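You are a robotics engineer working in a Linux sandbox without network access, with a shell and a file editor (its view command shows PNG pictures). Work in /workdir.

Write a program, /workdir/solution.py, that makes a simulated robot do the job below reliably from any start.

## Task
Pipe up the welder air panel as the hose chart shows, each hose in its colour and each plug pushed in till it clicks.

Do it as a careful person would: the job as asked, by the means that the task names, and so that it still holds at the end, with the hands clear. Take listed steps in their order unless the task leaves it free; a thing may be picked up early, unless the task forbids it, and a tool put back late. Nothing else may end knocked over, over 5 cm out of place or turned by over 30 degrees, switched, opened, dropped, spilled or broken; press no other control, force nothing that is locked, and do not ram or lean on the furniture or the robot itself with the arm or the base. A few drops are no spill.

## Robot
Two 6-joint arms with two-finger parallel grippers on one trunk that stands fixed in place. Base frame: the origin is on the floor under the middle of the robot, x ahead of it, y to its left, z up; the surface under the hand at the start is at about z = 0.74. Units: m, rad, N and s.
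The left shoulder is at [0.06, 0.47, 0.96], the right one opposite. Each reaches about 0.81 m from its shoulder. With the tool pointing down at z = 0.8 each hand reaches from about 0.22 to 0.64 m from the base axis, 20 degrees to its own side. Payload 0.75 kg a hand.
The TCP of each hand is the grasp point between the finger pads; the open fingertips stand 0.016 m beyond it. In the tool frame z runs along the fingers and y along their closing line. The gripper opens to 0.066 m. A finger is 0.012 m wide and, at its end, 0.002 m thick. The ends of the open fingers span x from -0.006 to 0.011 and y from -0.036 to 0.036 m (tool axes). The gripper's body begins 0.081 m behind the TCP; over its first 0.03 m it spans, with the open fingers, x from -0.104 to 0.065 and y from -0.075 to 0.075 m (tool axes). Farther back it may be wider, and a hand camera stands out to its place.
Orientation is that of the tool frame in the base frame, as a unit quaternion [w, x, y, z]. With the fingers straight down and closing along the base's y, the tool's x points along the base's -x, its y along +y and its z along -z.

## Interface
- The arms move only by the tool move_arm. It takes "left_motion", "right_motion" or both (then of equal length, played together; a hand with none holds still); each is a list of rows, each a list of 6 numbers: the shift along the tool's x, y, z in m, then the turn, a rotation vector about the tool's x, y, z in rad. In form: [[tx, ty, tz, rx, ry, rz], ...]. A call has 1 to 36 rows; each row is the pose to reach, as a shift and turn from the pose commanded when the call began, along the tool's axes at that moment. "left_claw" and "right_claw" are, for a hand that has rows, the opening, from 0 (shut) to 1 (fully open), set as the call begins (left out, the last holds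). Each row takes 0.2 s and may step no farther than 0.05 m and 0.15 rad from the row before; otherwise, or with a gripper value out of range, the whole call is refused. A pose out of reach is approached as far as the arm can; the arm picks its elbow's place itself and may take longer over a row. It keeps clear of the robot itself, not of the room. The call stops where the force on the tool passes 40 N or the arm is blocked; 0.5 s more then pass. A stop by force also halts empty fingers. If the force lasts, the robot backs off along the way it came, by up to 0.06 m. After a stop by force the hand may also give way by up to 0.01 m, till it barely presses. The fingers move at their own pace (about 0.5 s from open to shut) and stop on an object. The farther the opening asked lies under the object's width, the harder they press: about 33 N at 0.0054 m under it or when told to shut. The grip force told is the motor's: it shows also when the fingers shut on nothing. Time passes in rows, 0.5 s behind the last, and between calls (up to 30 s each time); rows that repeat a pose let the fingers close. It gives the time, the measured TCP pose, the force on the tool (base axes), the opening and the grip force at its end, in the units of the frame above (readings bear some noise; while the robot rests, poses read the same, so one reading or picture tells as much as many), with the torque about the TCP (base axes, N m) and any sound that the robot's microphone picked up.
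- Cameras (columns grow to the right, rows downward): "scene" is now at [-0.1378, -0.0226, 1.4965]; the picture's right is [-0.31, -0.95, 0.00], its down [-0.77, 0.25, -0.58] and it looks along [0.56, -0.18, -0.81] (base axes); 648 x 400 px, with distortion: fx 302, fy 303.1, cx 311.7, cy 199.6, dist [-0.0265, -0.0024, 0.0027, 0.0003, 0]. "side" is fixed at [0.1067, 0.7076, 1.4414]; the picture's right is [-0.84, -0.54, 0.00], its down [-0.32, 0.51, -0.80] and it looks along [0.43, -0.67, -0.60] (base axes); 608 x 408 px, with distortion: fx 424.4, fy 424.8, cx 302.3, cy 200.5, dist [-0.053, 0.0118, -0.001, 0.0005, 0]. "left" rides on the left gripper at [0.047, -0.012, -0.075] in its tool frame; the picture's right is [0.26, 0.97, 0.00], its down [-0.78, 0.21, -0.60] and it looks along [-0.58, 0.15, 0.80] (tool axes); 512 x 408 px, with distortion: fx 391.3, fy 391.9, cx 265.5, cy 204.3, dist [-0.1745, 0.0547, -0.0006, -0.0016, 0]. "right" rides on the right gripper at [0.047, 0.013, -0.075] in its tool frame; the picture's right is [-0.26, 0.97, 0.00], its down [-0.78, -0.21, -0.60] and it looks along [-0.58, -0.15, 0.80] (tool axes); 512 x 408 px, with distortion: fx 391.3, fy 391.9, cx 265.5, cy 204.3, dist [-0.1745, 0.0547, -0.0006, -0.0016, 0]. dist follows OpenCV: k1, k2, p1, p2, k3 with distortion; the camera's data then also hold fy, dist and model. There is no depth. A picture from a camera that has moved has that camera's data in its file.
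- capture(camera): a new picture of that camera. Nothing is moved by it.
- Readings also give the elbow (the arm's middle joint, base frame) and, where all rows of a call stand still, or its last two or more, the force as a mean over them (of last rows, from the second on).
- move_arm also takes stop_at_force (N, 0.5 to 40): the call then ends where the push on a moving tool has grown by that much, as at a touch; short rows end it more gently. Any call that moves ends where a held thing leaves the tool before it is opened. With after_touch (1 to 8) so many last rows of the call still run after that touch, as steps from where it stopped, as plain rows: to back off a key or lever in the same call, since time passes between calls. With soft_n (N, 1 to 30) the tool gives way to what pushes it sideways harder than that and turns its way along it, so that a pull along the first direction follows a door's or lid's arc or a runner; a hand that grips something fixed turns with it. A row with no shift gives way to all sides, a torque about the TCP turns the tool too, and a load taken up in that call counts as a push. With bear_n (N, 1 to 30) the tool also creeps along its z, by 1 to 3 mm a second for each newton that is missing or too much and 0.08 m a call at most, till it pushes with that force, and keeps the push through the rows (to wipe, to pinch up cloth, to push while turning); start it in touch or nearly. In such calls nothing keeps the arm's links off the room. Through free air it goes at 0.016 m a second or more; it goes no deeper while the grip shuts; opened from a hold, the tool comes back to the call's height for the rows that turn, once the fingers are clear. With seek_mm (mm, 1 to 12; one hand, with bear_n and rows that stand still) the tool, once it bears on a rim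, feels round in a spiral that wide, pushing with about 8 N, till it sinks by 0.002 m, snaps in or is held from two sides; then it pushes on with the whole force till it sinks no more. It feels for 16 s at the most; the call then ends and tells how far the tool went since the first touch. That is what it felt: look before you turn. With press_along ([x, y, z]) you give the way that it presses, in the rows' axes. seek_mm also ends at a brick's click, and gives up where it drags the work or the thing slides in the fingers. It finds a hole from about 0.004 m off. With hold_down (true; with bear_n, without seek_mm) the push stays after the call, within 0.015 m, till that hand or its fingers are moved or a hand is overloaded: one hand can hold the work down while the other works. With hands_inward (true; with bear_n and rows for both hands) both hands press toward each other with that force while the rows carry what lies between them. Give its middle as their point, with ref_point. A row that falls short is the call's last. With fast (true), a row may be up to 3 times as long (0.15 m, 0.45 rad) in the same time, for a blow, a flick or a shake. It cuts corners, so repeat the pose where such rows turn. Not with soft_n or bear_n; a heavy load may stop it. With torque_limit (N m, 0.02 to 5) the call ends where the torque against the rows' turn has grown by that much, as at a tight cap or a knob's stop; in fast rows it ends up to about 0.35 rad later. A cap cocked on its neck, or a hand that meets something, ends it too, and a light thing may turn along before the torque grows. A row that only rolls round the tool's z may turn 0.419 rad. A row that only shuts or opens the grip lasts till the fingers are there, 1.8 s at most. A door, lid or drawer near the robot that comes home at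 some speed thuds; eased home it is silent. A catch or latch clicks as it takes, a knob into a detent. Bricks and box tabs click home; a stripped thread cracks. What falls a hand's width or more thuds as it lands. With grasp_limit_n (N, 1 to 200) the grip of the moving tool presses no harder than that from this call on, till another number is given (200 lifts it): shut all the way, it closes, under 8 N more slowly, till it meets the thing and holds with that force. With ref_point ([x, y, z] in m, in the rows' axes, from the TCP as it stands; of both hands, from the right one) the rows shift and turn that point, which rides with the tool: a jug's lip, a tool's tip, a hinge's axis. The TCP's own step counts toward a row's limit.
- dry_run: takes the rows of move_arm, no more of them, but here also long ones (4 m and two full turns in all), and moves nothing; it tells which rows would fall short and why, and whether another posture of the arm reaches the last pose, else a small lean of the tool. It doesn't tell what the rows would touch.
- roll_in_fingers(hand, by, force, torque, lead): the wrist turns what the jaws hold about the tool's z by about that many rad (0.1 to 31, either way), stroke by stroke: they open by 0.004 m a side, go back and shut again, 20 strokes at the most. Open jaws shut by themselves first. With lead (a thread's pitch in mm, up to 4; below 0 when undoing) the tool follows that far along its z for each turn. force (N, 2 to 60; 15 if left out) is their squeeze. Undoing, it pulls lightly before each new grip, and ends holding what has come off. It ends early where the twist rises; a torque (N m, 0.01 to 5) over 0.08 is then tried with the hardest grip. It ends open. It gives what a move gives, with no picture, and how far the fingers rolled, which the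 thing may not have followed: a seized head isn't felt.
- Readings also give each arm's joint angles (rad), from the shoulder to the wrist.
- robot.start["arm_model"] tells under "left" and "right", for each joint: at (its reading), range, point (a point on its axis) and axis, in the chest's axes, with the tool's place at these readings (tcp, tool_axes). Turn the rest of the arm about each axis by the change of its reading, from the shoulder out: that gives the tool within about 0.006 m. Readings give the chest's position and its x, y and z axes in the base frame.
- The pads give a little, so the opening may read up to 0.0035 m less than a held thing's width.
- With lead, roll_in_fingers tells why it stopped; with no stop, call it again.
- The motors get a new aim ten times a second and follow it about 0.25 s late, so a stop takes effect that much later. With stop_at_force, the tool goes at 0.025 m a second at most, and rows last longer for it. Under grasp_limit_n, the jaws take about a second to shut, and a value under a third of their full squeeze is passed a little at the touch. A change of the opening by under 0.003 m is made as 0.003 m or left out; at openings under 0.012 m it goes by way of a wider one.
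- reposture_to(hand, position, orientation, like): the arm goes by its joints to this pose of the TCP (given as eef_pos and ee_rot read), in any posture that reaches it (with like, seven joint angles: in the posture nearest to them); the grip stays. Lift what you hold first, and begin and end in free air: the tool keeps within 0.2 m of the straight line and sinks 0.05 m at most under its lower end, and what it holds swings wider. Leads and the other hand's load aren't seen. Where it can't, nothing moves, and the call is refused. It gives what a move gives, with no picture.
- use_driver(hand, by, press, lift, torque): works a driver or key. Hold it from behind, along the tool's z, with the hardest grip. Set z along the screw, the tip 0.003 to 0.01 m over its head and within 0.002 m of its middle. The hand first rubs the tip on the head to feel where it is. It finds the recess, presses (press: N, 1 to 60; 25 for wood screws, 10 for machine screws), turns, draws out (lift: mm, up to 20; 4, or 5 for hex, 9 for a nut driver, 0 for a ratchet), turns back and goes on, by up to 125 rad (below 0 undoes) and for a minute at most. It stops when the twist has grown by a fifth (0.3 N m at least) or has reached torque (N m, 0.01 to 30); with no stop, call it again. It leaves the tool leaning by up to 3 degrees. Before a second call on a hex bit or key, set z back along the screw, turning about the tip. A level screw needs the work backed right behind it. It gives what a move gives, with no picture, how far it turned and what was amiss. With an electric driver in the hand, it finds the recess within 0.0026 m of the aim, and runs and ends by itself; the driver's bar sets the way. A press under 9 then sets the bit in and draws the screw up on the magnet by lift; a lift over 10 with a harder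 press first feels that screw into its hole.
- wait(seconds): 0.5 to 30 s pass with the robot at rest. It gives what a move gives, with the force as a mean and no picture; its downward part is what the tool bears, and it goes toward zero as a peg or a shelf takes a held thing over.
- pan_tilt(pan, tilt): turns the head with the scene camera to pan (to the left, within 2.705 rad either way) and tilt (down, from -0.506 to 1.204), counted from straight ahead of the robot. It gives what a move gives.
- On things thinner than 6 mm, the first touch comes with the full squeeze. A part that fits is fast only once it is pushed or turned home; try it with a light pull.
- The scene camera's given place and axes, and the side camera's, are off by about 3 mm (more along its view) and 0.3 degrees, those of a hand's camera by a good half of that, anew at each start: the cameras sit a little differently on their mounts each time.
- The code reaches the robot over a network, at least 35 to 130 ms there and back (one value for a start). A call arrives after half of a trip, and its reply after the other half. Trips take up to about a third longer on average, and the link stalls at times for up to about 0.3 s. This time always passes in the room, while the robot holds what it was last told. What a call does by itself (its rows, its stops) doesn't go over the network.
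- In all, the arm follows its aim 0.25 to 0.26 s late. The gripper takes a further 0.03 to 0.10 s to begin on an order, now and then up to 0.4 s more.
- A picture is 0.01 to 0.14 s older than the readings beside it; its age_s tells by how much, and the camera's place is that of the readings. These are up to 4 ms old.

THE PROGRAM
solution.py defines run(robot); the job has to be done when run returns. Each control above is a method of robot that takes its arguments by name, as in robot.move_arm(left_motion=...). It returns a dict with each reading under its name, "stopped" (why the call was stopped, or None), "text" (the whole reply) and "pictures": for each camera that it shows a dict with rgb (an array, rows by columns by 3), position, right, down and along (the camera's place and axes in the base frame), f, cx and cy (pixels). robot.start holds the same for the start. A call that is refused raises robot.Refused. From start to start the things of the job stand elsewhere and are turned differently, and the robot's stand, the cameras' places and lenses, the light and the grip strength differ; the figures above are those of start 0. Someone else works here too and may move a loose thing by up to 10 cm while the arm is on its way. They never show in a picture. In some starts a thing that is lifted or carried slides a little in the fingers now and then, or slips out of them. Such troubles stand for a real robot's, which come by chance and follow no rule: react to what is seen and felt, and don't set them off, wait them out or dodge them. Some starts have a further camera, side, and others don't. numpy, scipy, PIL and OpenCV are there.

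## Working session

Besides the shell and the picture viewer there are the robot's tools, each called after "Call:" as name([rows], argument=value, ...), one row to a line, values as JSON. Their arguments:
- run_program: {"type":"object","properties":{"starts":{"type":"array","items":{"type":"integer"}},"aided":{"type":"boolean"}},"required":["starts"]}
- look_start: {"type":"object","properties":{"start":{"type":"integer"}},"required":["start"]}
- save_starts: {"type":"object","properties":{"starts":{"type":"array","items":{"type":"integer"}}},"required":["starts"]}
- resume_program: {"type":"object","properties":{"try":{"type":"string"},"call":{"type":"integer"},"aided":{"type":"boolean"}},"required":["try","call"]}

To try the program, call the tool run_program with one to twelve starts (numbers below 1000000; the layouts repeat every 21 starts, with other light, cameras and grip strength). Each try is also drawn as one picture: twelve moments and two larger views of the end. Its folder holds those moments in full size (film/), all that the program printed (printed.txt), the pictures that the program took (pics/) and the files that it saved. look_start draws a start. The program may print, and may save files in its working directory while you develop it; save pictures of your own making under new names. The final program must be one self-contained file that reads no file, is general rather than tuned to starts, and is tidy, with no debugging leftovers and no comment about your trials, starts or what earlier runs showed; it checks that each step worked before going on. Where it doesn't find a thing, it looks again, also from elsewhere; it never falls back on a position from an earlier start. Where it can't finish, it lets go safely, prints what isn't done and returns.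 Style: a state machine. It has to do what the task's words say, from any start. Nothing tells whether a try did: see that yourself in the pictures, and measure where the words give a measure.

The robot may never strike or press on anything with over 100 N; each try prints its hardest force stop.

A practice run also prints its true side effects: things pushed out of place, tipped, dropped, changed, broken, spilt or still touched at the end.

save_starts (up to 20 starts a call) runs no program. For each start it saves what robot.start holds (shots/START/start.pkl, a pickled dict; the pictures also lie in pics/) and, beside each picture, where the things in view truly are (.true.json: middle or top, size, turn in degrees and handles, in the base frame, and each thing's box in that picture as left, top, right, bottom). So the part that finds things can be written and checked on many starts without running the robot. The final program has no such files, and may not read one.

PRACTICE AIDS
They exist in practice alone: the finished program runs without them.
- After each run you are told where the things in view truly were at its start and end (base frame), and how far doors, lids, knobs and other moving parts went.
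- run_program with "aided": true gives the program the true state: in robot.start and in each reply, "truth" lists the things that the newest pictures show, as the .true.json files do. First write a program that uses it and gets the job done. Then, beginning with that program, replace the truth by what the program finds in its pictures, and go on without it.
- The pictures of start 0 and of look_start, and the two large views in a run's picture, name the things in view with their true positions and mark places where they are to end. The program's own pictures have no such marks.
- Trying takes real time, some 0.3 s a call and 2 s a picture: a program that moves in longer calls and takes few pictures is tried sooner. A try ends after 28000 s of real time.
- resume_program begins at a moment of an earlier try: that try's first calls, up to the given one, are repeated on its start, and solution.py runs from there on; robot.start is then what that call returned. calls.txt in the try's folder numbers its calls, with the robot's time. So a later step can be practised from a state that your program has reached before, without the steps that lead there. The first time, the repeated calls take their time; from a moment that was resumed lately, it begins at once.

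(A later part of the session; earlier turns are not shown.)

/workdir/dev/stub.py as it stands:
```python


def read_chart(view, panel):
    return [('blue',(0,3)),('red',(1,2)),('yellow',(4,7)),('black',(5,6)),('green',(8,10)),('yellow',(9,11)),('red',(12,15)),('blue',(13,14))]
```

View /workdir/pics/a.png

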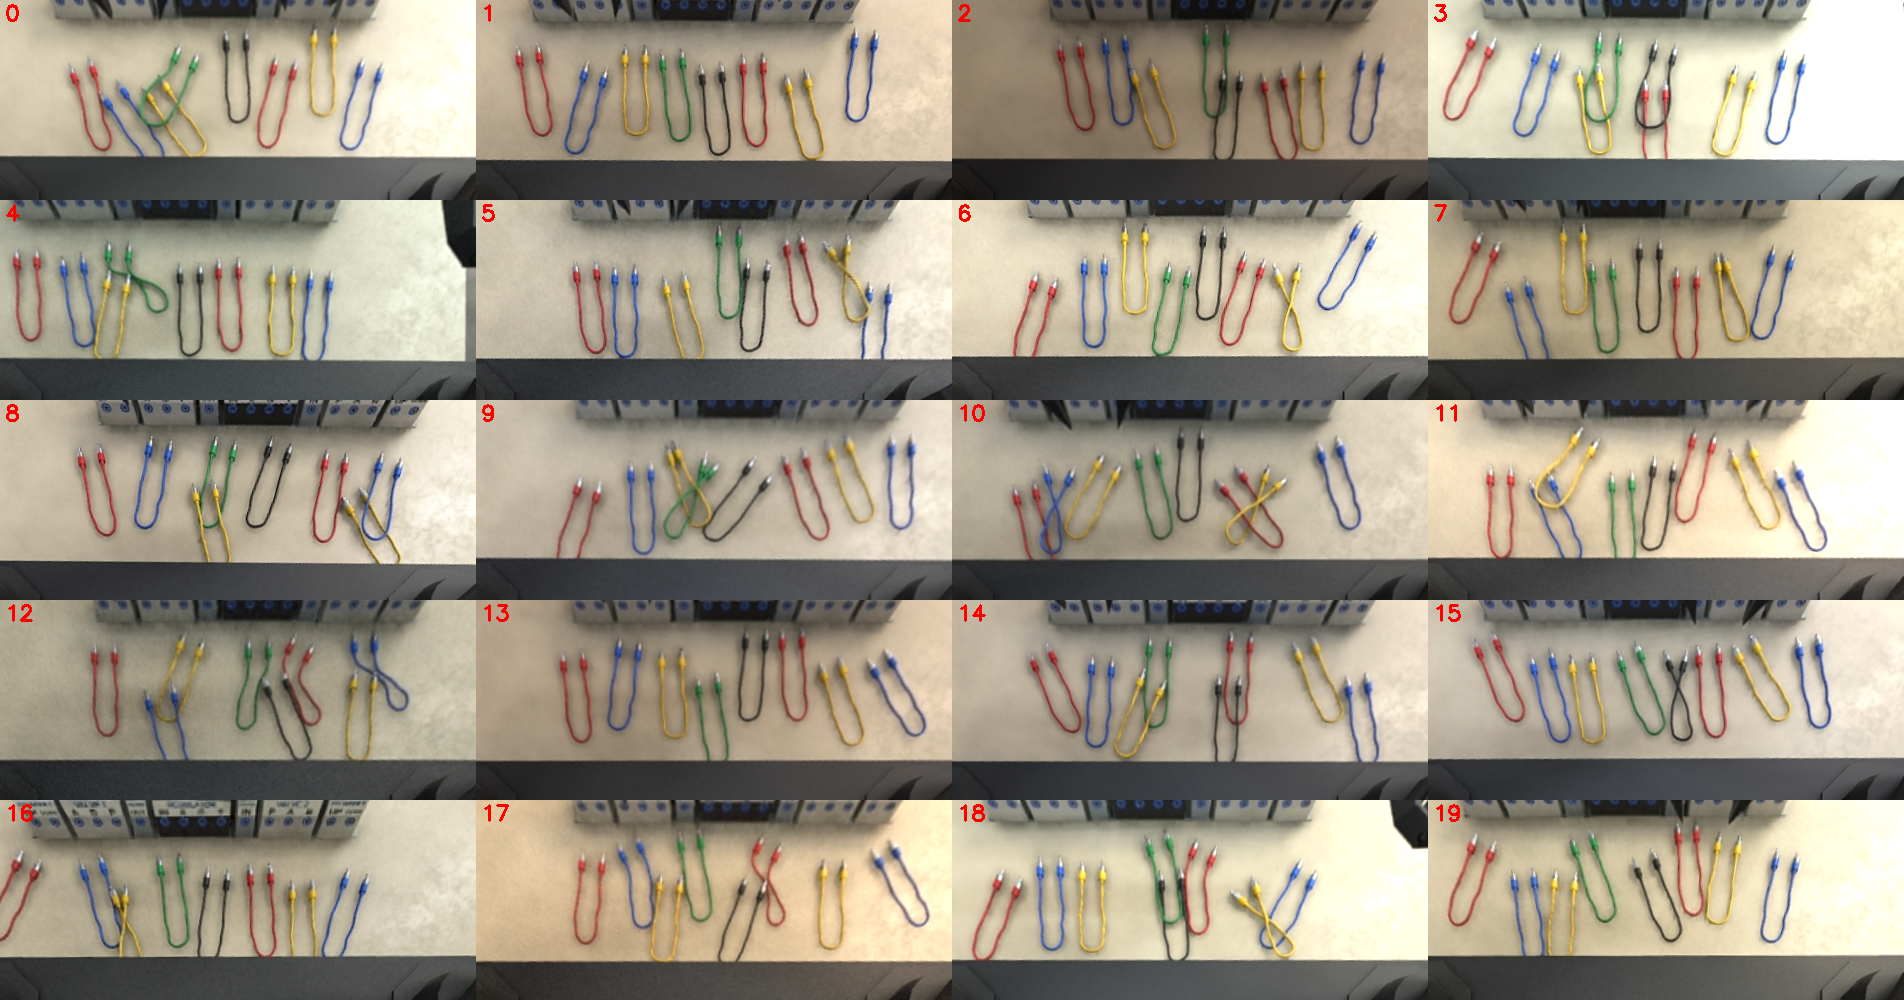

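```bash
cd /workdir; ls; ls src dev; wc -l src/*; cat build.sh; cat src/a_base.py
```

```text
build.sh
dev
pics
runs
shots
solution.py
src
start0
dev:
_core.py
ba0.pkl
ba1.pkl
ba5.pkl
e1.py
e2.py
g1.py
g2.py
g3.py
g4.py
g5.py
g6.py
g7.py
g8.py
g9.py
geo.py
k1.py
k2.py
k3.py
k4.py
k5.py
k6.py
lay.py
lib.py
m1.png
m2.png
mont.py
p1.py
p2.py
replay.py
show.py
stub.py
t1.py
t2.py
tail.py
tr.py
x1.py
x2.py
z1.py
z2.py
z3.py
z4.py
z5.py
z6.py
z7.py
z8.py
z9.py

src:
a_base.py
b_panel.py
b_plug.py
c_arm.py
d_plan.py
e_job.py
  224 src/a_base.py
   96 src/b_panel.py
  218 src/b_plug.py
  283 src/c_arm.py
  130 src/d_plan.py
  335 src/e_job.py
 1286 total
#!/bin/bash
# usage: build.sh LIMIT [extra files]   (dev build)   |   build.sh final
cd /workdir
if [ "$1" = final ]; then cat src/[a-z]_*.py > solution.py; exit; fi
L=$1; shift
python - "$L" "$@" <<'P'
import sys,glob
s=''.join(open(f).read() for f in sorted(glob.glob('src/[a-z]_*.py')))
if 'def read_chart' not in s: s+=open('dev/stub.py').read()
s+=open('dev/tail.py').read().replace('LIMIT_PLACEHOLDER',sys.argv[1]).replace('EXTRA_PLACEHOLDER',''.join(open(f).read() for f in sys.argv[2:]))
open('solution.py','w').write(s); compile(s,'s','exec')
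P
"""Pipes up the welder air panel as its hose chart shows.

The head camera finds the panel and reads the chart. The hand cameras find the plugs, and the
blue rings of the ports serve to calibrate each arm's joint readings while it works.
"""
import enum
import itertools

import cv2
import numpy as np
from scipy import ndimage
from scipy.linalg import block_diag
from scipy.optimize import linear_sum_assignment
from scipy.spatial.transform import Rotation

MM = 0.001
AHEAD, LEFT, UP = np.eye(3)
HANDS = ("left", "right")
COLOURS = ("red", "blue", "yellow", "green", "black")

# The bench and the panel's make: ports per block from left to right, and their spacing.
TABLE_Z = 0.74
BLOCKS = (2, 3, 1, 4, 1, 3, 2)
PORT_PITCH, BLOCK_PITCH, PORT_HEIGHT = 42 * MM, 54 * MM, 50 * MM
RING_RADIUS, RING_INSIDE = 10.5 * MM, 6.05 * MM
PANEL_TOP = 0.14

# A plug, along its axis from the seam between the coloured sleeve and the steel barrel.
PLUG_RADIUS = 8 * MM
BOOT_END, SLEEVE_END, BARREL_END, TIP = -26 * MM, -18 * MM, 12 * MM, 28 * MM

# The hull of one finger in tool axes, with y counted outward from its pad.
FINGER = MM * np.array([[7, 0, 17], [7, 1.5, 17], [-3, 0, 16.5], [-22, 5, -50], [-22, 30, -50],
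                        [20, 30, -50], [15, 3, -50]])
FULL_OPENING = 66 * MM


class Trouble(Exception):
    """A step did not work out."""


# ---------------------------------------------------------------- geometry

def unit(v):
    return v / np.maximum(np.linalg.norm(v, axis=-1, keepdims=True), 1e-12)


def turn(vector):
    return cv2.Rodrigues(np.array(vector, float))[0]


def turn_vector(matrix):
    return Rotation.from_matrix(matrix).as_rotvec()


def pose(rotation=np.eye(3), position=(0, 0, 0)):
    result = np.eye(4)
    result[:3, :3], result[:3, 3] = rotation, position
    return result


def place(frame, points):
    return np.asarray(points, float) @ frame[:3, :3].T + frame[:3, 3]


def shifted(frame, shift):
    return pose(frame[:3, :3], frame[:3, 3] + shift)


def between(first, second, share):
    spin = turn_vector(first[:3, :3].T @ second[:3, :3])
    return pose(first[:3, :3] @ turn(spin * share), first[:3, 3] + share * (second - first)[:3, 3])


def heading(yaw, pitch=0.0):
    yaw, pitch = np.broadcast_arrays(yaw, pitch)
    return np.stack([np.cos(yaw) * np.cos(pitch), np.sin(yaw) * np.cos(pitch), np.sin(pitch)], -1)


def upright(axis):
    """The axes (forward, left, up) of a thing that points along axis."""
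    left = unit(np.cross(UP, axis))
    return np.column_stack([axis, left, np.cross(axis, left)])


def sample(image, pixels):
    """Bilinear samples of an image at pixels of any shape (..., 2)."""
    flat = pixels.reshape(-1, 2).astype(np.float32)
    count = len(flat)
    grid = np.resize(flat, (count // 512 + 1, 512, 2))
    values = cv2.remap(image, grid, None, cv2.INTER_LINEAR, borderMode=cv2.BORDER_REPLICATE)
    return values.reshape((-1,) + image.shape[2:])[:count].reshape(pixels.shape[:-1] + image.shape[2:])


class Plug:
    """Where a plug is: its seam and the way that it points."""

    def __init__(self, colour, seam, axis, score=0.0):
        self.colour, self.seam, self.axis, self.score = colour, np.array(seam), unit(np.array(axis)), score

    def at(self, along):
        return self.seam + along * self.axis

    def axes(self):
        """Its axes (forward, left, up), with left as near to y as can be."""
        up = unit(np.cross(self.axis, [0, 1, 0]))
        return np.column_stack([self.axis, np.cross(up, self.axis), up])

    def moved(self, frame):
        return Plug(self.colour, place(frame, self.seam), frame[:3, :3] @ self.axis, self.score)

    def hulls(self):
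        """Corners of three convex bodies that make it up: the nipple, the body and the boot."""
        angles = np.arange(8) * np.pi / 4
        circle = np.column_stack([np.cos(angles), np.sin(angles)]) @ upright(self.axis)[:, 1:].T
        parts = ((BARREL_END, TIP, 3.5 * MM), (SLEEVE_END, BARREL_END, 8.5 * MM), (-45 * MM, SLEEVE_END, 5 * MM))
        return [np.vstack([self.at(first) + radius * circle, self.at(last) + radius * circle])
                for first, last, radius in parts]


class Panel:
    """The row of ports; its frame has x into the ports, y to the left and z up."""

    STEPS = [step for size in BLOCKS for step in [BLOCK_PITCH] + [PORT_PITCH] * (size - 1)]
    SIDEWAYS = np.cumsum(STEPS).mean() - np.cumsum(STEPS)

    def __init__(self, x, y, yaw, z):
        self.frame = pose(turn(UP * yaw), (x, y, z))
        self.inward, self.left = self.frame[:3, 0], self.frame[:3, 1]
        self.middle = self.frame[:3, 3]
        self.ports = self.middle + self.SIDEWAYS[:, None] * self.left

    def local(self, points):
        return (points - self.middle) @ self.frame[:3, :3]

    def seated(self, colour, port):
        """The plug as it sits when it is home in this port."""
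        return Plug(colour, self.ports[port] - BARREL_END * self.inward, self.inward)


# ---------------------------------------------------------------- pictures

class View:
    """A picture, its camera, and per colour a map of how much each pixel has it."""

    def __init__(self, picture):
        self.rgb = np.asarray(picture["rgb"], np.float32) / 255
        self.smooth = cv2.GaussianBlur(self.rgb, (0, 0), 0.6)
        axes = np.column_stack([picture["right"], picture["down"], picture["along"]])
        self.frame = pose(Rotation.from_matrix(axes).as_matrix(), picture["position"])
        self.focal = np.array([picture["f"], picture.get("fy", picture["f"])], float)
        self.centre = np.array([picture["cx"], picture["cy"]], float)
        self.lens = np.array(picture.get("dist", np.zeros(5)), float)
        self.size = np.array(self.rgb.shape[1::-1])
        self.open = np.ones(self.rgb.shape[:2], np.float32)
        self.open[[0, 1, -2, -1]] = self.open[:, [0, 1, -2, -1]] = 0
        self.maps = {}

    @property
    def eye(self):
        return self.frame[:3, 3]

    def distort(self, x, y):
        k1, k2, p1, p2, k3 = self.lens
        r2 = np.minimum(x * x + y * y, 2.0)
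        scale = 1 + r2 * (k1 + r2 * (k2 + r2 * k3))
        return (x * scale + 2 * p1 * x * y + p2 * (r2 + 2 * x * x),
                y * scale + p1 * (r2 + 2 * y * y) + 2 * p2 * x * y)

    def project(self, points, frame=None):
        frame = self.frame if frame is None else frame
        seen = (points - frame[:3, 3]) @ frame[:3, :3]
        depth = np.maximum(seen[..., 2], 1e-3)
        x, y = np.clip(seen[..., 0] / depth, -3, 3), np.clip(seen[..., 1] / depth, -3, 3)
        return np.stack(self.distort(x, y), -1) * self.focal + self.centre

    def rays(self, pixels):
        wanted = (np.asarray(pixels, float) - self.centre) / self.focal
        ideal = wanted.copy()
        for _ in range(8):
            ideal += wanted - np.stack(self.distort(ideal[..., 0], ideal[..., 1]), -1)
        return unit(np.concatenate([ideal, np.ones_like(ideal[..., :1])], -1)) @ self.frame[:3, :3].T

    def on_plane(self, pixels, point, normal):
        rays = self.rays(pixels)
        return self.eye + rays * (((point - self.eye) @ normal) / (rays @ normal))[..., None]

    def visible(self, pixels):
        return sample(self.open, pixels) > 0.99

    def hide(self, points, margin):
        """Blanks out the convex body with these corners, grown by margin pixels."""
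        pairs = np.array(list(itertools.combinations(points, 2)))
        edges = pairs[:, :1] + np.linspace(0, 1, 9)[:, None] * (pairs[:, 1:] - pairs[:, :1])
        hull = cv2.convexHull(self.project(edges.reshape(-1, 3)).astype(np.int32))
        cv2.fillConvexPoly(self.open, hull, 0)
        cv2.polylines(self.open, [hull], True, 0, 2 * margin + 1)

    def colour(self, name):
        """From 0 to 1, how surely each pixel has this hose colour."""
        if name not in self.maps:
            self.maps[name] = np.clip(self.blackness() if name == "black" else self.tint(name), 0, 1).astype(np.float32)
        return self.maps[name]

    def tint(self, name):
        red, green, blue = np.moveaxis(self.smooth, -1, 0)
        lead, low, high = {"red": (red - np.maximum(green, blue), 0.22, 0.52),
                           "blue": (blue - np.maximum(red, green), 0.12, 0.38),
                           "green": (green - np.maximum(red, blue), 0.08, 0.32),
                           "yellow": (np.minimum(red, green) - blue, 0.22, 0.43)}[name]
        return (lead / (self.smooth.max(-1) + 0.03) - low) / (high - low)

    def blackness(self):
        """Dark and grey, unlike a shadow, which has the bench's hue; thin highlights are smoothed over."""
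        level = self.smooth.mean(-1)
        hue = self.smooth / (level[..., None] + 0.03)
        hue -= hue.mean(-1, keepdims=True)
        grey = np.median(hue[level < np.percentile(level, 12)], axis=0)
        tinge = np.linalg.norm(cv2.GaussianBlur(hue, (0, 0), 1.0) - grey, axis=-1)
        width = 1 + 2 * int(1.5 * MM * self.focal[0] / max(self.eye[2] - TABLE_Z, 0.1))
        level = cv2.morphologyEx(level, cv2.MORPH_OPEN, cv2.getStructuringElement(cv2.MORPH_ELLIPSE, (width, width)))
        return (0.6 - level / np.percentile(level, 88) - 2 * np.maximum(tinge - 0.03, 0)) / 0.24
```

```bash
cd /workdir; cat src/b_panel.py src/b_plug.py
```

```text
# ---------------------------------------------------------------- the panel

def find_panel(view):
    """The panel's (x, y, yaw, z) from its row of blue rings in a head picture, or None."""
    blue = (view.rgb[..., 2] - view.rgb[..., :2].mean(2)) / (view.rgb.mean(2) + 0.1)
    xs, ys = np.arange(0.3, 0.85, 2 * MM), np.arange(-0.7, 0.7, 2 * MM)
    z = TABLE_Z + PORT_HEIGHT
    plane = np.stack(np.broadcast_arrays(xs[:, None], ys[None], z), -1)
    flat = sample(np.minimum(blue, 0.5), view.project(plane))
    spots = ndimage.gaussian_filter(flat, 3) - ndimage.gaussian_filter(flat, 8)

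    def rings(x, y, yaw):
        x, y, yaw = (np.asarray(value)[..., None] for value in (x, y, yaw))
        cells = np.stack([y + np.cos(yaw) * Panel.SIDEWAYS - ys[0], x - np.sin(yaw) * Panel.SIDEWAYS - xs[0]], -1)
        return sample(spots, cells / (2 * MM))

    best, spans = np.array([0.56, 0.0, 0.0]), np.array([0.16, 0.24, 0.3])
    for counts, cap in (((55, 81, 41), 0.04), ((9, 9, 9), 0.2), ((9, 9, 9), 0.2)):
        grid = np.meshgrid(*[middle + span * np.linspace(-1, 1, n) for middle, span, n in zip(best, spans, counts)])
        score = np.minimum(rings(*grid), cap).sum(-1)
        best = np.array([values.flat[score.argmax()] for values in grid])
        spans = 3 * spans / counts
    return np.append(best, z) if np.sum(rings(*best) > 0.02) >= 13 else None


def spot_rings(view, panel):
    """Blue rings on the panel's face, as (sideways, upward) from its middle."""
    across = panel.local(view.eye)[1] + np.arange(-0.3, 0.3, MM)
    rise = np.arange(-0.06, 0.06, MM)
    pixels = view.project(panel.middle + across[None, :, None] * panel.left + rise[:, None, None] * UP)
    seen = view.visible(pixels).astype(np.float32)
    blue = sample(view.colour("blue"), pixels) * seen
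    radius = np.hypot(*np.mgrid[-16:17, -16:17])
    parts = [(radius > 6.5) & (radius < 9.5), radius < 4.5, (radius > 12) & (radius < 15)]
    kernels = [part.astype(np.float32) / part.sum() for part in parts]
    band, hole, outside = (cv2.filter2D(blue, -1, kernel) / np.maximum(cv2.filter2D(seen, -1, kernel), least)
                           for kernel, least in zip(kernels, (0.6, 0.3, 0.4)))
    score = band - hole - 2 * outside
    rows, columns = np.nonzero((score == ndimage.maximum_filter(score, 21)) & (score > 0.45))
    return np.column_stack([across[columns], rise[rows]])


def measure_ring(view, panel, centre):
    """Fits circles to the outer and inner rim of the ring near centre.

    Gives the ring's middle as (column, row, log of its distance) with the covariance of that, or None.
    """
    angles = np.linspace(0, 2 * np.pi, 48, endpoint=False)
    around = np.column_stack([np.cos(angles), np.sin(angles)])
    face = panel.frame[:3, 1:3].T
    radii = np.arange(2, 15, 0.2) * MM
    pixels = view.project(centre + radii[None, :, None] * (around @ face)[:, None])
    rgb = sample(view.rgb, pixels)
    slope = ndimage.gaussian_filter1d(rgb[..., 2] - rgb[..., :2].mean(-1), 2, axis=1, order=1)
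    share = sample(view.colour("blue"), pixels)
    spokes = np.arange(len(angles))
    points, wanted = [], []
    for radius, sign in ((RING_RADIUS, -1), (RING_INSIDE, 1)):
        rise = sign * slope * (np.roll(share, -6 * sign, 1) > 0.4) * (np.roll(share, 6 * sign, 1) < 0.4)
        rim = (rise * (np.abs(radii - radius) < 3 * MM))[:, 4:-4].argmax(1) + 4
        near = np.maximum(rise[spokes[:, None], rim[:, None] + np.arange(-3, 4)], 0) ** 2
        found = (near[:, 3] > 0) & view.visible(pixels[spokes, rim])
        reach = radii[rim] + 0.2 * MM * (near @ np.arange(-3, 4)) / (near.sum(1) + 1e-12)
        points += list((around * reach[:, None])[found])
        wanted += [radius] * found.sum()
    if len(points) < 24:
        return None
    points, wanted = np.array(points), np.array(wanted)

    middles = np.mgrid[-12:13, -12:13].reshape(2, -1).T * 0.25 * MM
    misses = np.linalg.norm(points[None] - middles[:, None], axis=2) - wanted
    circle = np.append(middles[np.minimum(np.abs(misses), 0.6 * MM).sum(1).argmin()], RING_RADIUS)
    pixel = np.linalg.norm(centre - view.eye) / view.focal[0]
    for limit in (0.8 * MM, 0.5 * MM, 0.3 * MM):
        miss = np.linalg.norm(points - circle[:2], axis=1) - wanted * circle[2] / RING_RADIUS
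        good = np.abs(miss) < limit + 0.5 * pixel
        if good.sum() < 24 or np.sum(good & (wanted == RING_RADIUS)) < 12:
            return None
        slopes = np.column_stack([unit(points - circle[:2]), wanted / RING_RADIUS])[good]
        spread = np.linalg.inv(slopes.T @ slopes + np.diag([0, 0, 1.0]) + 1e-6 * np.eye(3))
        circle += spread @ (slopes.T @ miss[good] + [0, 0, RING_RADIUS - circle[2]])

    def reading(values):
        middle = centre + values[:2] @ face
        return np.append(view.project(middle), np.log(np.linalg.norm(middle - view.eye) * RING_RADIUS / values[2]))

    change = jacobian(reading, circle)
    floor = np.diag([0.4, 0.4, 0.01 + 0.3 * pixel / RING_RADIUS]) ** 2
    return reading(circle), change @ spread @ change.T * pixel ** 2 + floor


def jacobian(function, values, step=1e-5):
    base = function(values)
    return np.column_stack([(function(values + step * axis) - base) / step for axis in np.eye(len(values))])


# ---------------------------------------------------------------- the plugs

def probe_table():
    """Points on and beside a plug as (along, lean, spread, sideways, part).

    A point lies at along + lean * c + spread * |c| on the axis, c being the cotangent of the
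    angle between the axis and the line of sight.
    """
    rows = []
    for side in (-6, -3, 0, 3, 6):
        height = np.sqrt(64 - side ** 2)
        rows += [(-17.5 * (1 - f), height * f, -height * (1 - f), side, 0) for f in (0.1, 0.37, 0.63, 0.9)]
        rows += [(along, height, 0, side, 1) for along in (2, 5.5, 9)]
    for sign in (-1, 1):
        rows += [(along, 0, 0, 10 * sign, 2) for along in (-16, -11, -6, -1)]
        rows += [(along, 0, -3, 7.3 * sign, 3) for along in (-20.5, -24)]
        rows += [(along, 0, -3, 1.2 * sign, 4) for along in (-22, -26, -30)]
    rows = np.array(rows)
    return rows[:, :4].T * MM, rows[:, 4] == np.arange(5)[:, None]


PROBES, PROBE_PARTS = probe_table()

# A plug's radius along its axis, its rims as (along, radius, way out, kind, degrees between points),
# and the stations at which its flanks are sought.
PROFILE = MM * np.array([[-34, -26.1, -26, -18.1, -18, -17, 11.5, 12, 12.1, 20, 22, 25, 27, 28],
                         [3, 3, 3.6, 5, 7, 8, 8, 7.6, 2.8, 2.8, 3.2, 3.1, 2.2, 0]])
RIMS = ((0, 8, 1, "seam", 9), (-17.4, 7.7, -1, "coloured", 10), (11.8, 7.8, 1, "steel", 12),
        (-18, 5.05, 1, "crease", 18), (-26, 3.5, 1, "crease", 24))
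FLANKS = np.array([-30, -27.5, -24.5, -22, -19.5, -15, -12.5, -10, -7.5, -5, -2.5, 2, 4.5, 7, 9.5, 15, 22.5])


def plug_score(view, colour, seams, axes):
    """For each pose, how well the picture shows a plug there: 1 is a perfect match."""
    sight = unit(seams - view.eye)
    cosine = np.clip((sight * axes).sum(-1, keepdims=True), -0.95, 0.95)
    cot = cosine / np.sqrt(1 - cosine ** 2)
    along = PROBES[0] + PROBES[1] * cot + PROBES[2] * np.abs(cot)
    sideways = unit(np.cross(sight, axes))
    pixels = view.project(seams[:, None] + along[..., None] * axes[:, None] + PROBES[3][:, None] * sideways[:, None])
    seen = view.visible(pixels).astype(np.float32)
    unseen = np.array([0.4, 0.6, 0.2, 0.2, 0.7], np.float32)
    counts = PROBE_PARTS.sum(1)
    share = ((sample(view.colour(colour), pixels) * seen) @ PROBE_PARTS.T + ((1 - seen) @ PROBE_PARTS.T) * unseen) / counts
    return share @ [1.0, -0.6, -0.6, -0.25, 0.3] - 0.3


def climb(view, colour, build, values, spans, rounds=4):
    """Searches the parameters of build(values) -> (seams, axes) for the best plug_score."""
    draws = np.random.default_rng(0).uniform(-1, 1, (rounds, 300, len(values)))
    draws[:, 0] = 0
    for k in range(rounds):
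        trials = values + draws[k] * spans * 0.55 ** k
        scores = plug_score(view, colour, *build(trials))
        values = trials[scores.argmax()]
    seams, axes = build(values[None])
    return Plug(colour, seams[0], axes[0], scores.max())


def pierces(starts, ways, sign):
    """Whether rays in a plug's own axes meet its body, ahead of their starts (sign 1) or behind (-1)."""
    steps = sign * np.arange(1, 50) * MM
    points = starts[:, None] + steps[:, None] * ways[:, None]
    radii = np.interp(points[..., 0], *PROFILE, left=0, right=0)
    return (np.hypot(points[..., 1], points[..., 2]) < radii - 0.15 * MM).any(1)


def outline(plug, eye):
    """The edges of a plug that the eye sees.

    Gives points in the plug's own axes, the way across the edge at each, and whether its colour ends there.
    """
    eye = (eye - plug.seam) @ upright(plug.axis)
    forward, near = np.array([1.0, 0, 0]), unit(eye * [0, 1, 1])
    sideways = np.cross(forward, near)
    rows = []
    for along, radius, way, kind, step in RIMS:
        angles = np.radians(np.arange(-180, 180, step))[:, None]
        radial = np.cos(angles) * near + np.sin(angles) * sideways
        points = MM * (along * forward + radius * radial)
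        across = unit(np.cross(np.cross(forward, radial), points - eye))
        across *= way * np.sign(across[:, :1])
        rows += [(point, out, kind) for point, out in zip(points, across) if abs(out[0]) > 0.15]
    for along in FLANKS * MM:
        radius = np.interp(along, *PROFILE)
        cosine = min(radius / np.hypot(*eye[1:]), 1)
        for sign in (-1, 1):
            out = cosine * near + sign * np.sqrt(1 - cosine ** 2) * sideways
            rows.append((along * forward + radius * out, out, "coloured" if along < 0 else "steel"))
    ball = (TIP - 3 * MM) * forward
    ahead = unit(np.cross(sideways, ball - eye))
    for angle in np.radians(np.arange(-75, 76, 15)):
        out = np.cos(angle) * ahead * np.sign(ahead[0]) + np.sin(angle) * sideways
        rows.append((ball + 3 * MM * out, out, "steel"))
    points, across, kinds = (np.array(column) for column in zip(*rows))
    beside = points + 0.5 * MM * across * np.isin(kinds, ("coloured", "steel"))[:, None]
    sight = unit(points - eye)
    free = ~pierces(beside, sight, 1) | np.isin(kinds, ("seam", "crease"))
    kept = free & ~pierces(beside, sight, -1)
    return points[kept], across[kept], np.isin(kinds[kept], ("coloured", "seam"))


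def fit_plug(view, plug, axes, middle, slack, reaches=(2.5, 1.8, 1.2, 0.8)):
    """Fits a plug's outline to the picture's edges; its score tells the share of them that is found.

    The plug is expected at middle, pointing along the first of axes; slack tells how far off it may
    be along the three axes and in its turn about the second and third.
    """
    def build(values):
        return Plug(plug.colour, middle + axes @ values[:3], axes @ heading(values[4], values[3]))

    local = axes.T @ plug.axis
    values = np.append(axes.T @ (plug.seam - middle), [np.arcsin(local[2]), np.arctan2(local[1], local[0])])
    pixel = np.linalg.norm(plug.seam - view.eye) / view.focal[0]
    for reach in reaches:
        now = build(values)
        body, across, coloured = outline(now, view.eye)
        frame = pose(upright(now.axis), now.seam)
        starts = view.project(place(frame, body))
        normals = unit(view.project(place(frame, body + MM * across)) - starts)
        span = reach * MM / pixel + 1
        steps = np.arange(-span - 2, span + 2.01, 0.5)
        pixels = starts[:, None] + steps[:, None] * normals[:, None]
        rgb = ndimage.gaussian_filter1d(sample(view.smooth, pixels), 1.4, axis=1, order=1)
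        strength = np.linalg.norm(rgb, axis=2)
        share = sample(view.colour(plug.colour), pixels)
        drop = np.clip(np.roll(share, 4, 1) - np.roll(share, -4, 1), 0, 0.5) * 2
        strength[coloured] *= (0.1 + drop)[coloured]
        best = (strength * np.exp(-0.5 * (steps / span) ** 2))[:, 4:-4].argmax(1) + 4
        rows = np.arange(len(body))
        peak = strength[rows[:, None], best[:, None] + np.arange(-2, 3)] ** 2
        offsets = steps[best] + 0.5 * (peak @ np.arange(-2, 3)) / (peak.sum(1) + 1e-12)
        seen = view.visible(starts) & view.visible(starts + 3 * normals)
        weights = seen * np.minimum(strength[rows, best] / np.where(coloured, 0.02, 0.012), 1)

        def misses(trial):
            moved = build(trial)
            spin = turn(np.cross(now.axis, moved.axis)) @ frame[:3, :3]
            return ((view.project(moved.seam + body @ spin.T) - starts) * normals).sum(1) - offsets

        slopes, first = jacobian(misses, values), values
        for _ in range(6):
            miss = slopes @ (values - first) - offsets
            trust = weights / (1 + (miss / (0.5 + 0.2 * reach * MM / pixel)) ** 2) ** 2
            pull = 1 / np.array(slack) ** 2 / (1 + (values / slack / 2) ** 2)
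            values = values - np.linalg.solve((slopes.T * trust) @ slopes + np.diag(pull),
                                              slopes.T @ (trust * miss) + pull * values)
    plug = build(values)
    plug.score = np.sum(np.sqrt(weights) / (1 + (miss / (0.8 + 0.15 * MM / pixel)) ** 4)) / max(seen.sum(), 30)
    return plug


def fit_held(view, expected):
    """The plug between the fingers, in tool axes; expected is about where it should be."""
    guess, axes = expected.moved(view.tool), view.tool[:3, :3] @ expected.axes()
    starts = [guess]
    for pitch in np.radians(np.arange(-27, 28, 9)):
        def build(trials):
            return guess.seam + trials @ axes.T, np.tile(axes @ heading(0, pitch), (len(trials), 1))

        starts.append(climb(view, expected.colour, build, np.zeros(3), [10 * MM, 3 * MM, 6 * MM]))
    fits = [fit_plug(view, start, axes, guess.seam, [5 * MM, 1.5 * MM, 3 * MM, 0.15, 0.02]) for start in starts]
    best = max(fits, key=lambda plug: plug.score - 0.15 * np.linalg.norm(plug.axis - guess.axis))
    return best.moved(np.linalg.inv(view.tool))


def sleeve_spots(view, colour):
    """Pixels in the middle of patches of this colour that are about as thick as a sleeve."""
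    inside = ((view.colour(colour) > 0.5) & (view.open > 0)).astype(np.uint8)
    inside = cv2.morphologyEx(inside, cv2.MORPH_CLOSE, np.ones((3, 3), np.uint8))
    depth = cv2.GaussianBlur(cv2.distanceTransform(inside, cv2.DIST_L2, 5), (0, 0), 1.0)
    rows, columns = np.nonzero((depth == ndimage.maximum_filter(depth, 9)) & (depth > 1))
    pixels = np.column_stack([columns, rows]).astype(float)
    sink = -view.rays(pixels)[:, 2]
    distance = (view.eye[2] - TABLE_Z - PLUG_RADIUS) / np.maximum(sink, 1e-3)
    thickness = depth[rows, columns] * distance / view.focal[0]
    kept = []
    for k in np.argsort(-thickness):
        apart = all(np.linalg.norm(pixels[k] - pixels[j]) > 1.2 * depth[rows[j], columns[j]] for j in kept)
        if apart and 3.8 * MM < thickness[k] < 22 * MM and distance[k] < 1.5:
            kept.append(k)
    return pixels[kept]


def find_plugs(view, colour, panel):
    """The loose plugs of this colour that the picture shows on the bench, the surest first."""
    plugs = []
    for pixel in sleeve_spots(view, colour):
        ray = view.rays(pixel)
        ground = view.on_plane(pixel, UP * (TABLE_Z + PLUG_RADIUS), UP)
        if not (-0.45 < panel.local(ground)[0] < 0.02 and abs(ground[1]) < 0.7):
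            continue

        def build(trials):
            axes = heading(trials[:, 3], trials[:, 4])
            middles = ground + np.outer(trials[:, 2] / ray[2], ray) + trials[:, :2] @ np.eye(3)[:2]
            return middles - SLEEVE_END / 2 * axes, axes

        trials = np.array([(dx, dy, 0, yaw, 0) for yaw in np.radians(np.arange(0, 360, 12))
                           for dx in (-3 * MM, 0, 3 * MM) for dy in (-3 * MM, 0, 3 * MM)])
        scores = plug_score(view, colour, *build(trials))
        if scores.max() < 0.3:
            continue
        plug = climb(view, colour, build, trials[scores.argmax()], [4 * MM, 4 * MM, 6 * MM, 0.25, 0.12])
        if plug.score < 0.5:
            continue
        level = unit(plug.axis * [1, 1, 0])
        plug = fit_plug(view, plug, upright(level), np.append(plug.seam[:2], TABLE_Z + PLUG_RADIUS),
                        [0.02, 0.02, 2 * MM, 0.06, 0.3])
        plug.score = 0.5 * (plug_score(view, colour, plug.seam[None], plug.axis[None])[0] + plug.score)
        plugs.append(plug)
    kept = []
    for plug in sorted(plugs, key=lambda plug: -plug.score):
        if plug.score > 0.5 and all(np.linalg.norm(plug.at(-9 * MM) - other.at(-9 * MM)) > 14 * MM for other in kept):
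            kept.append(plug)
    return kept
```

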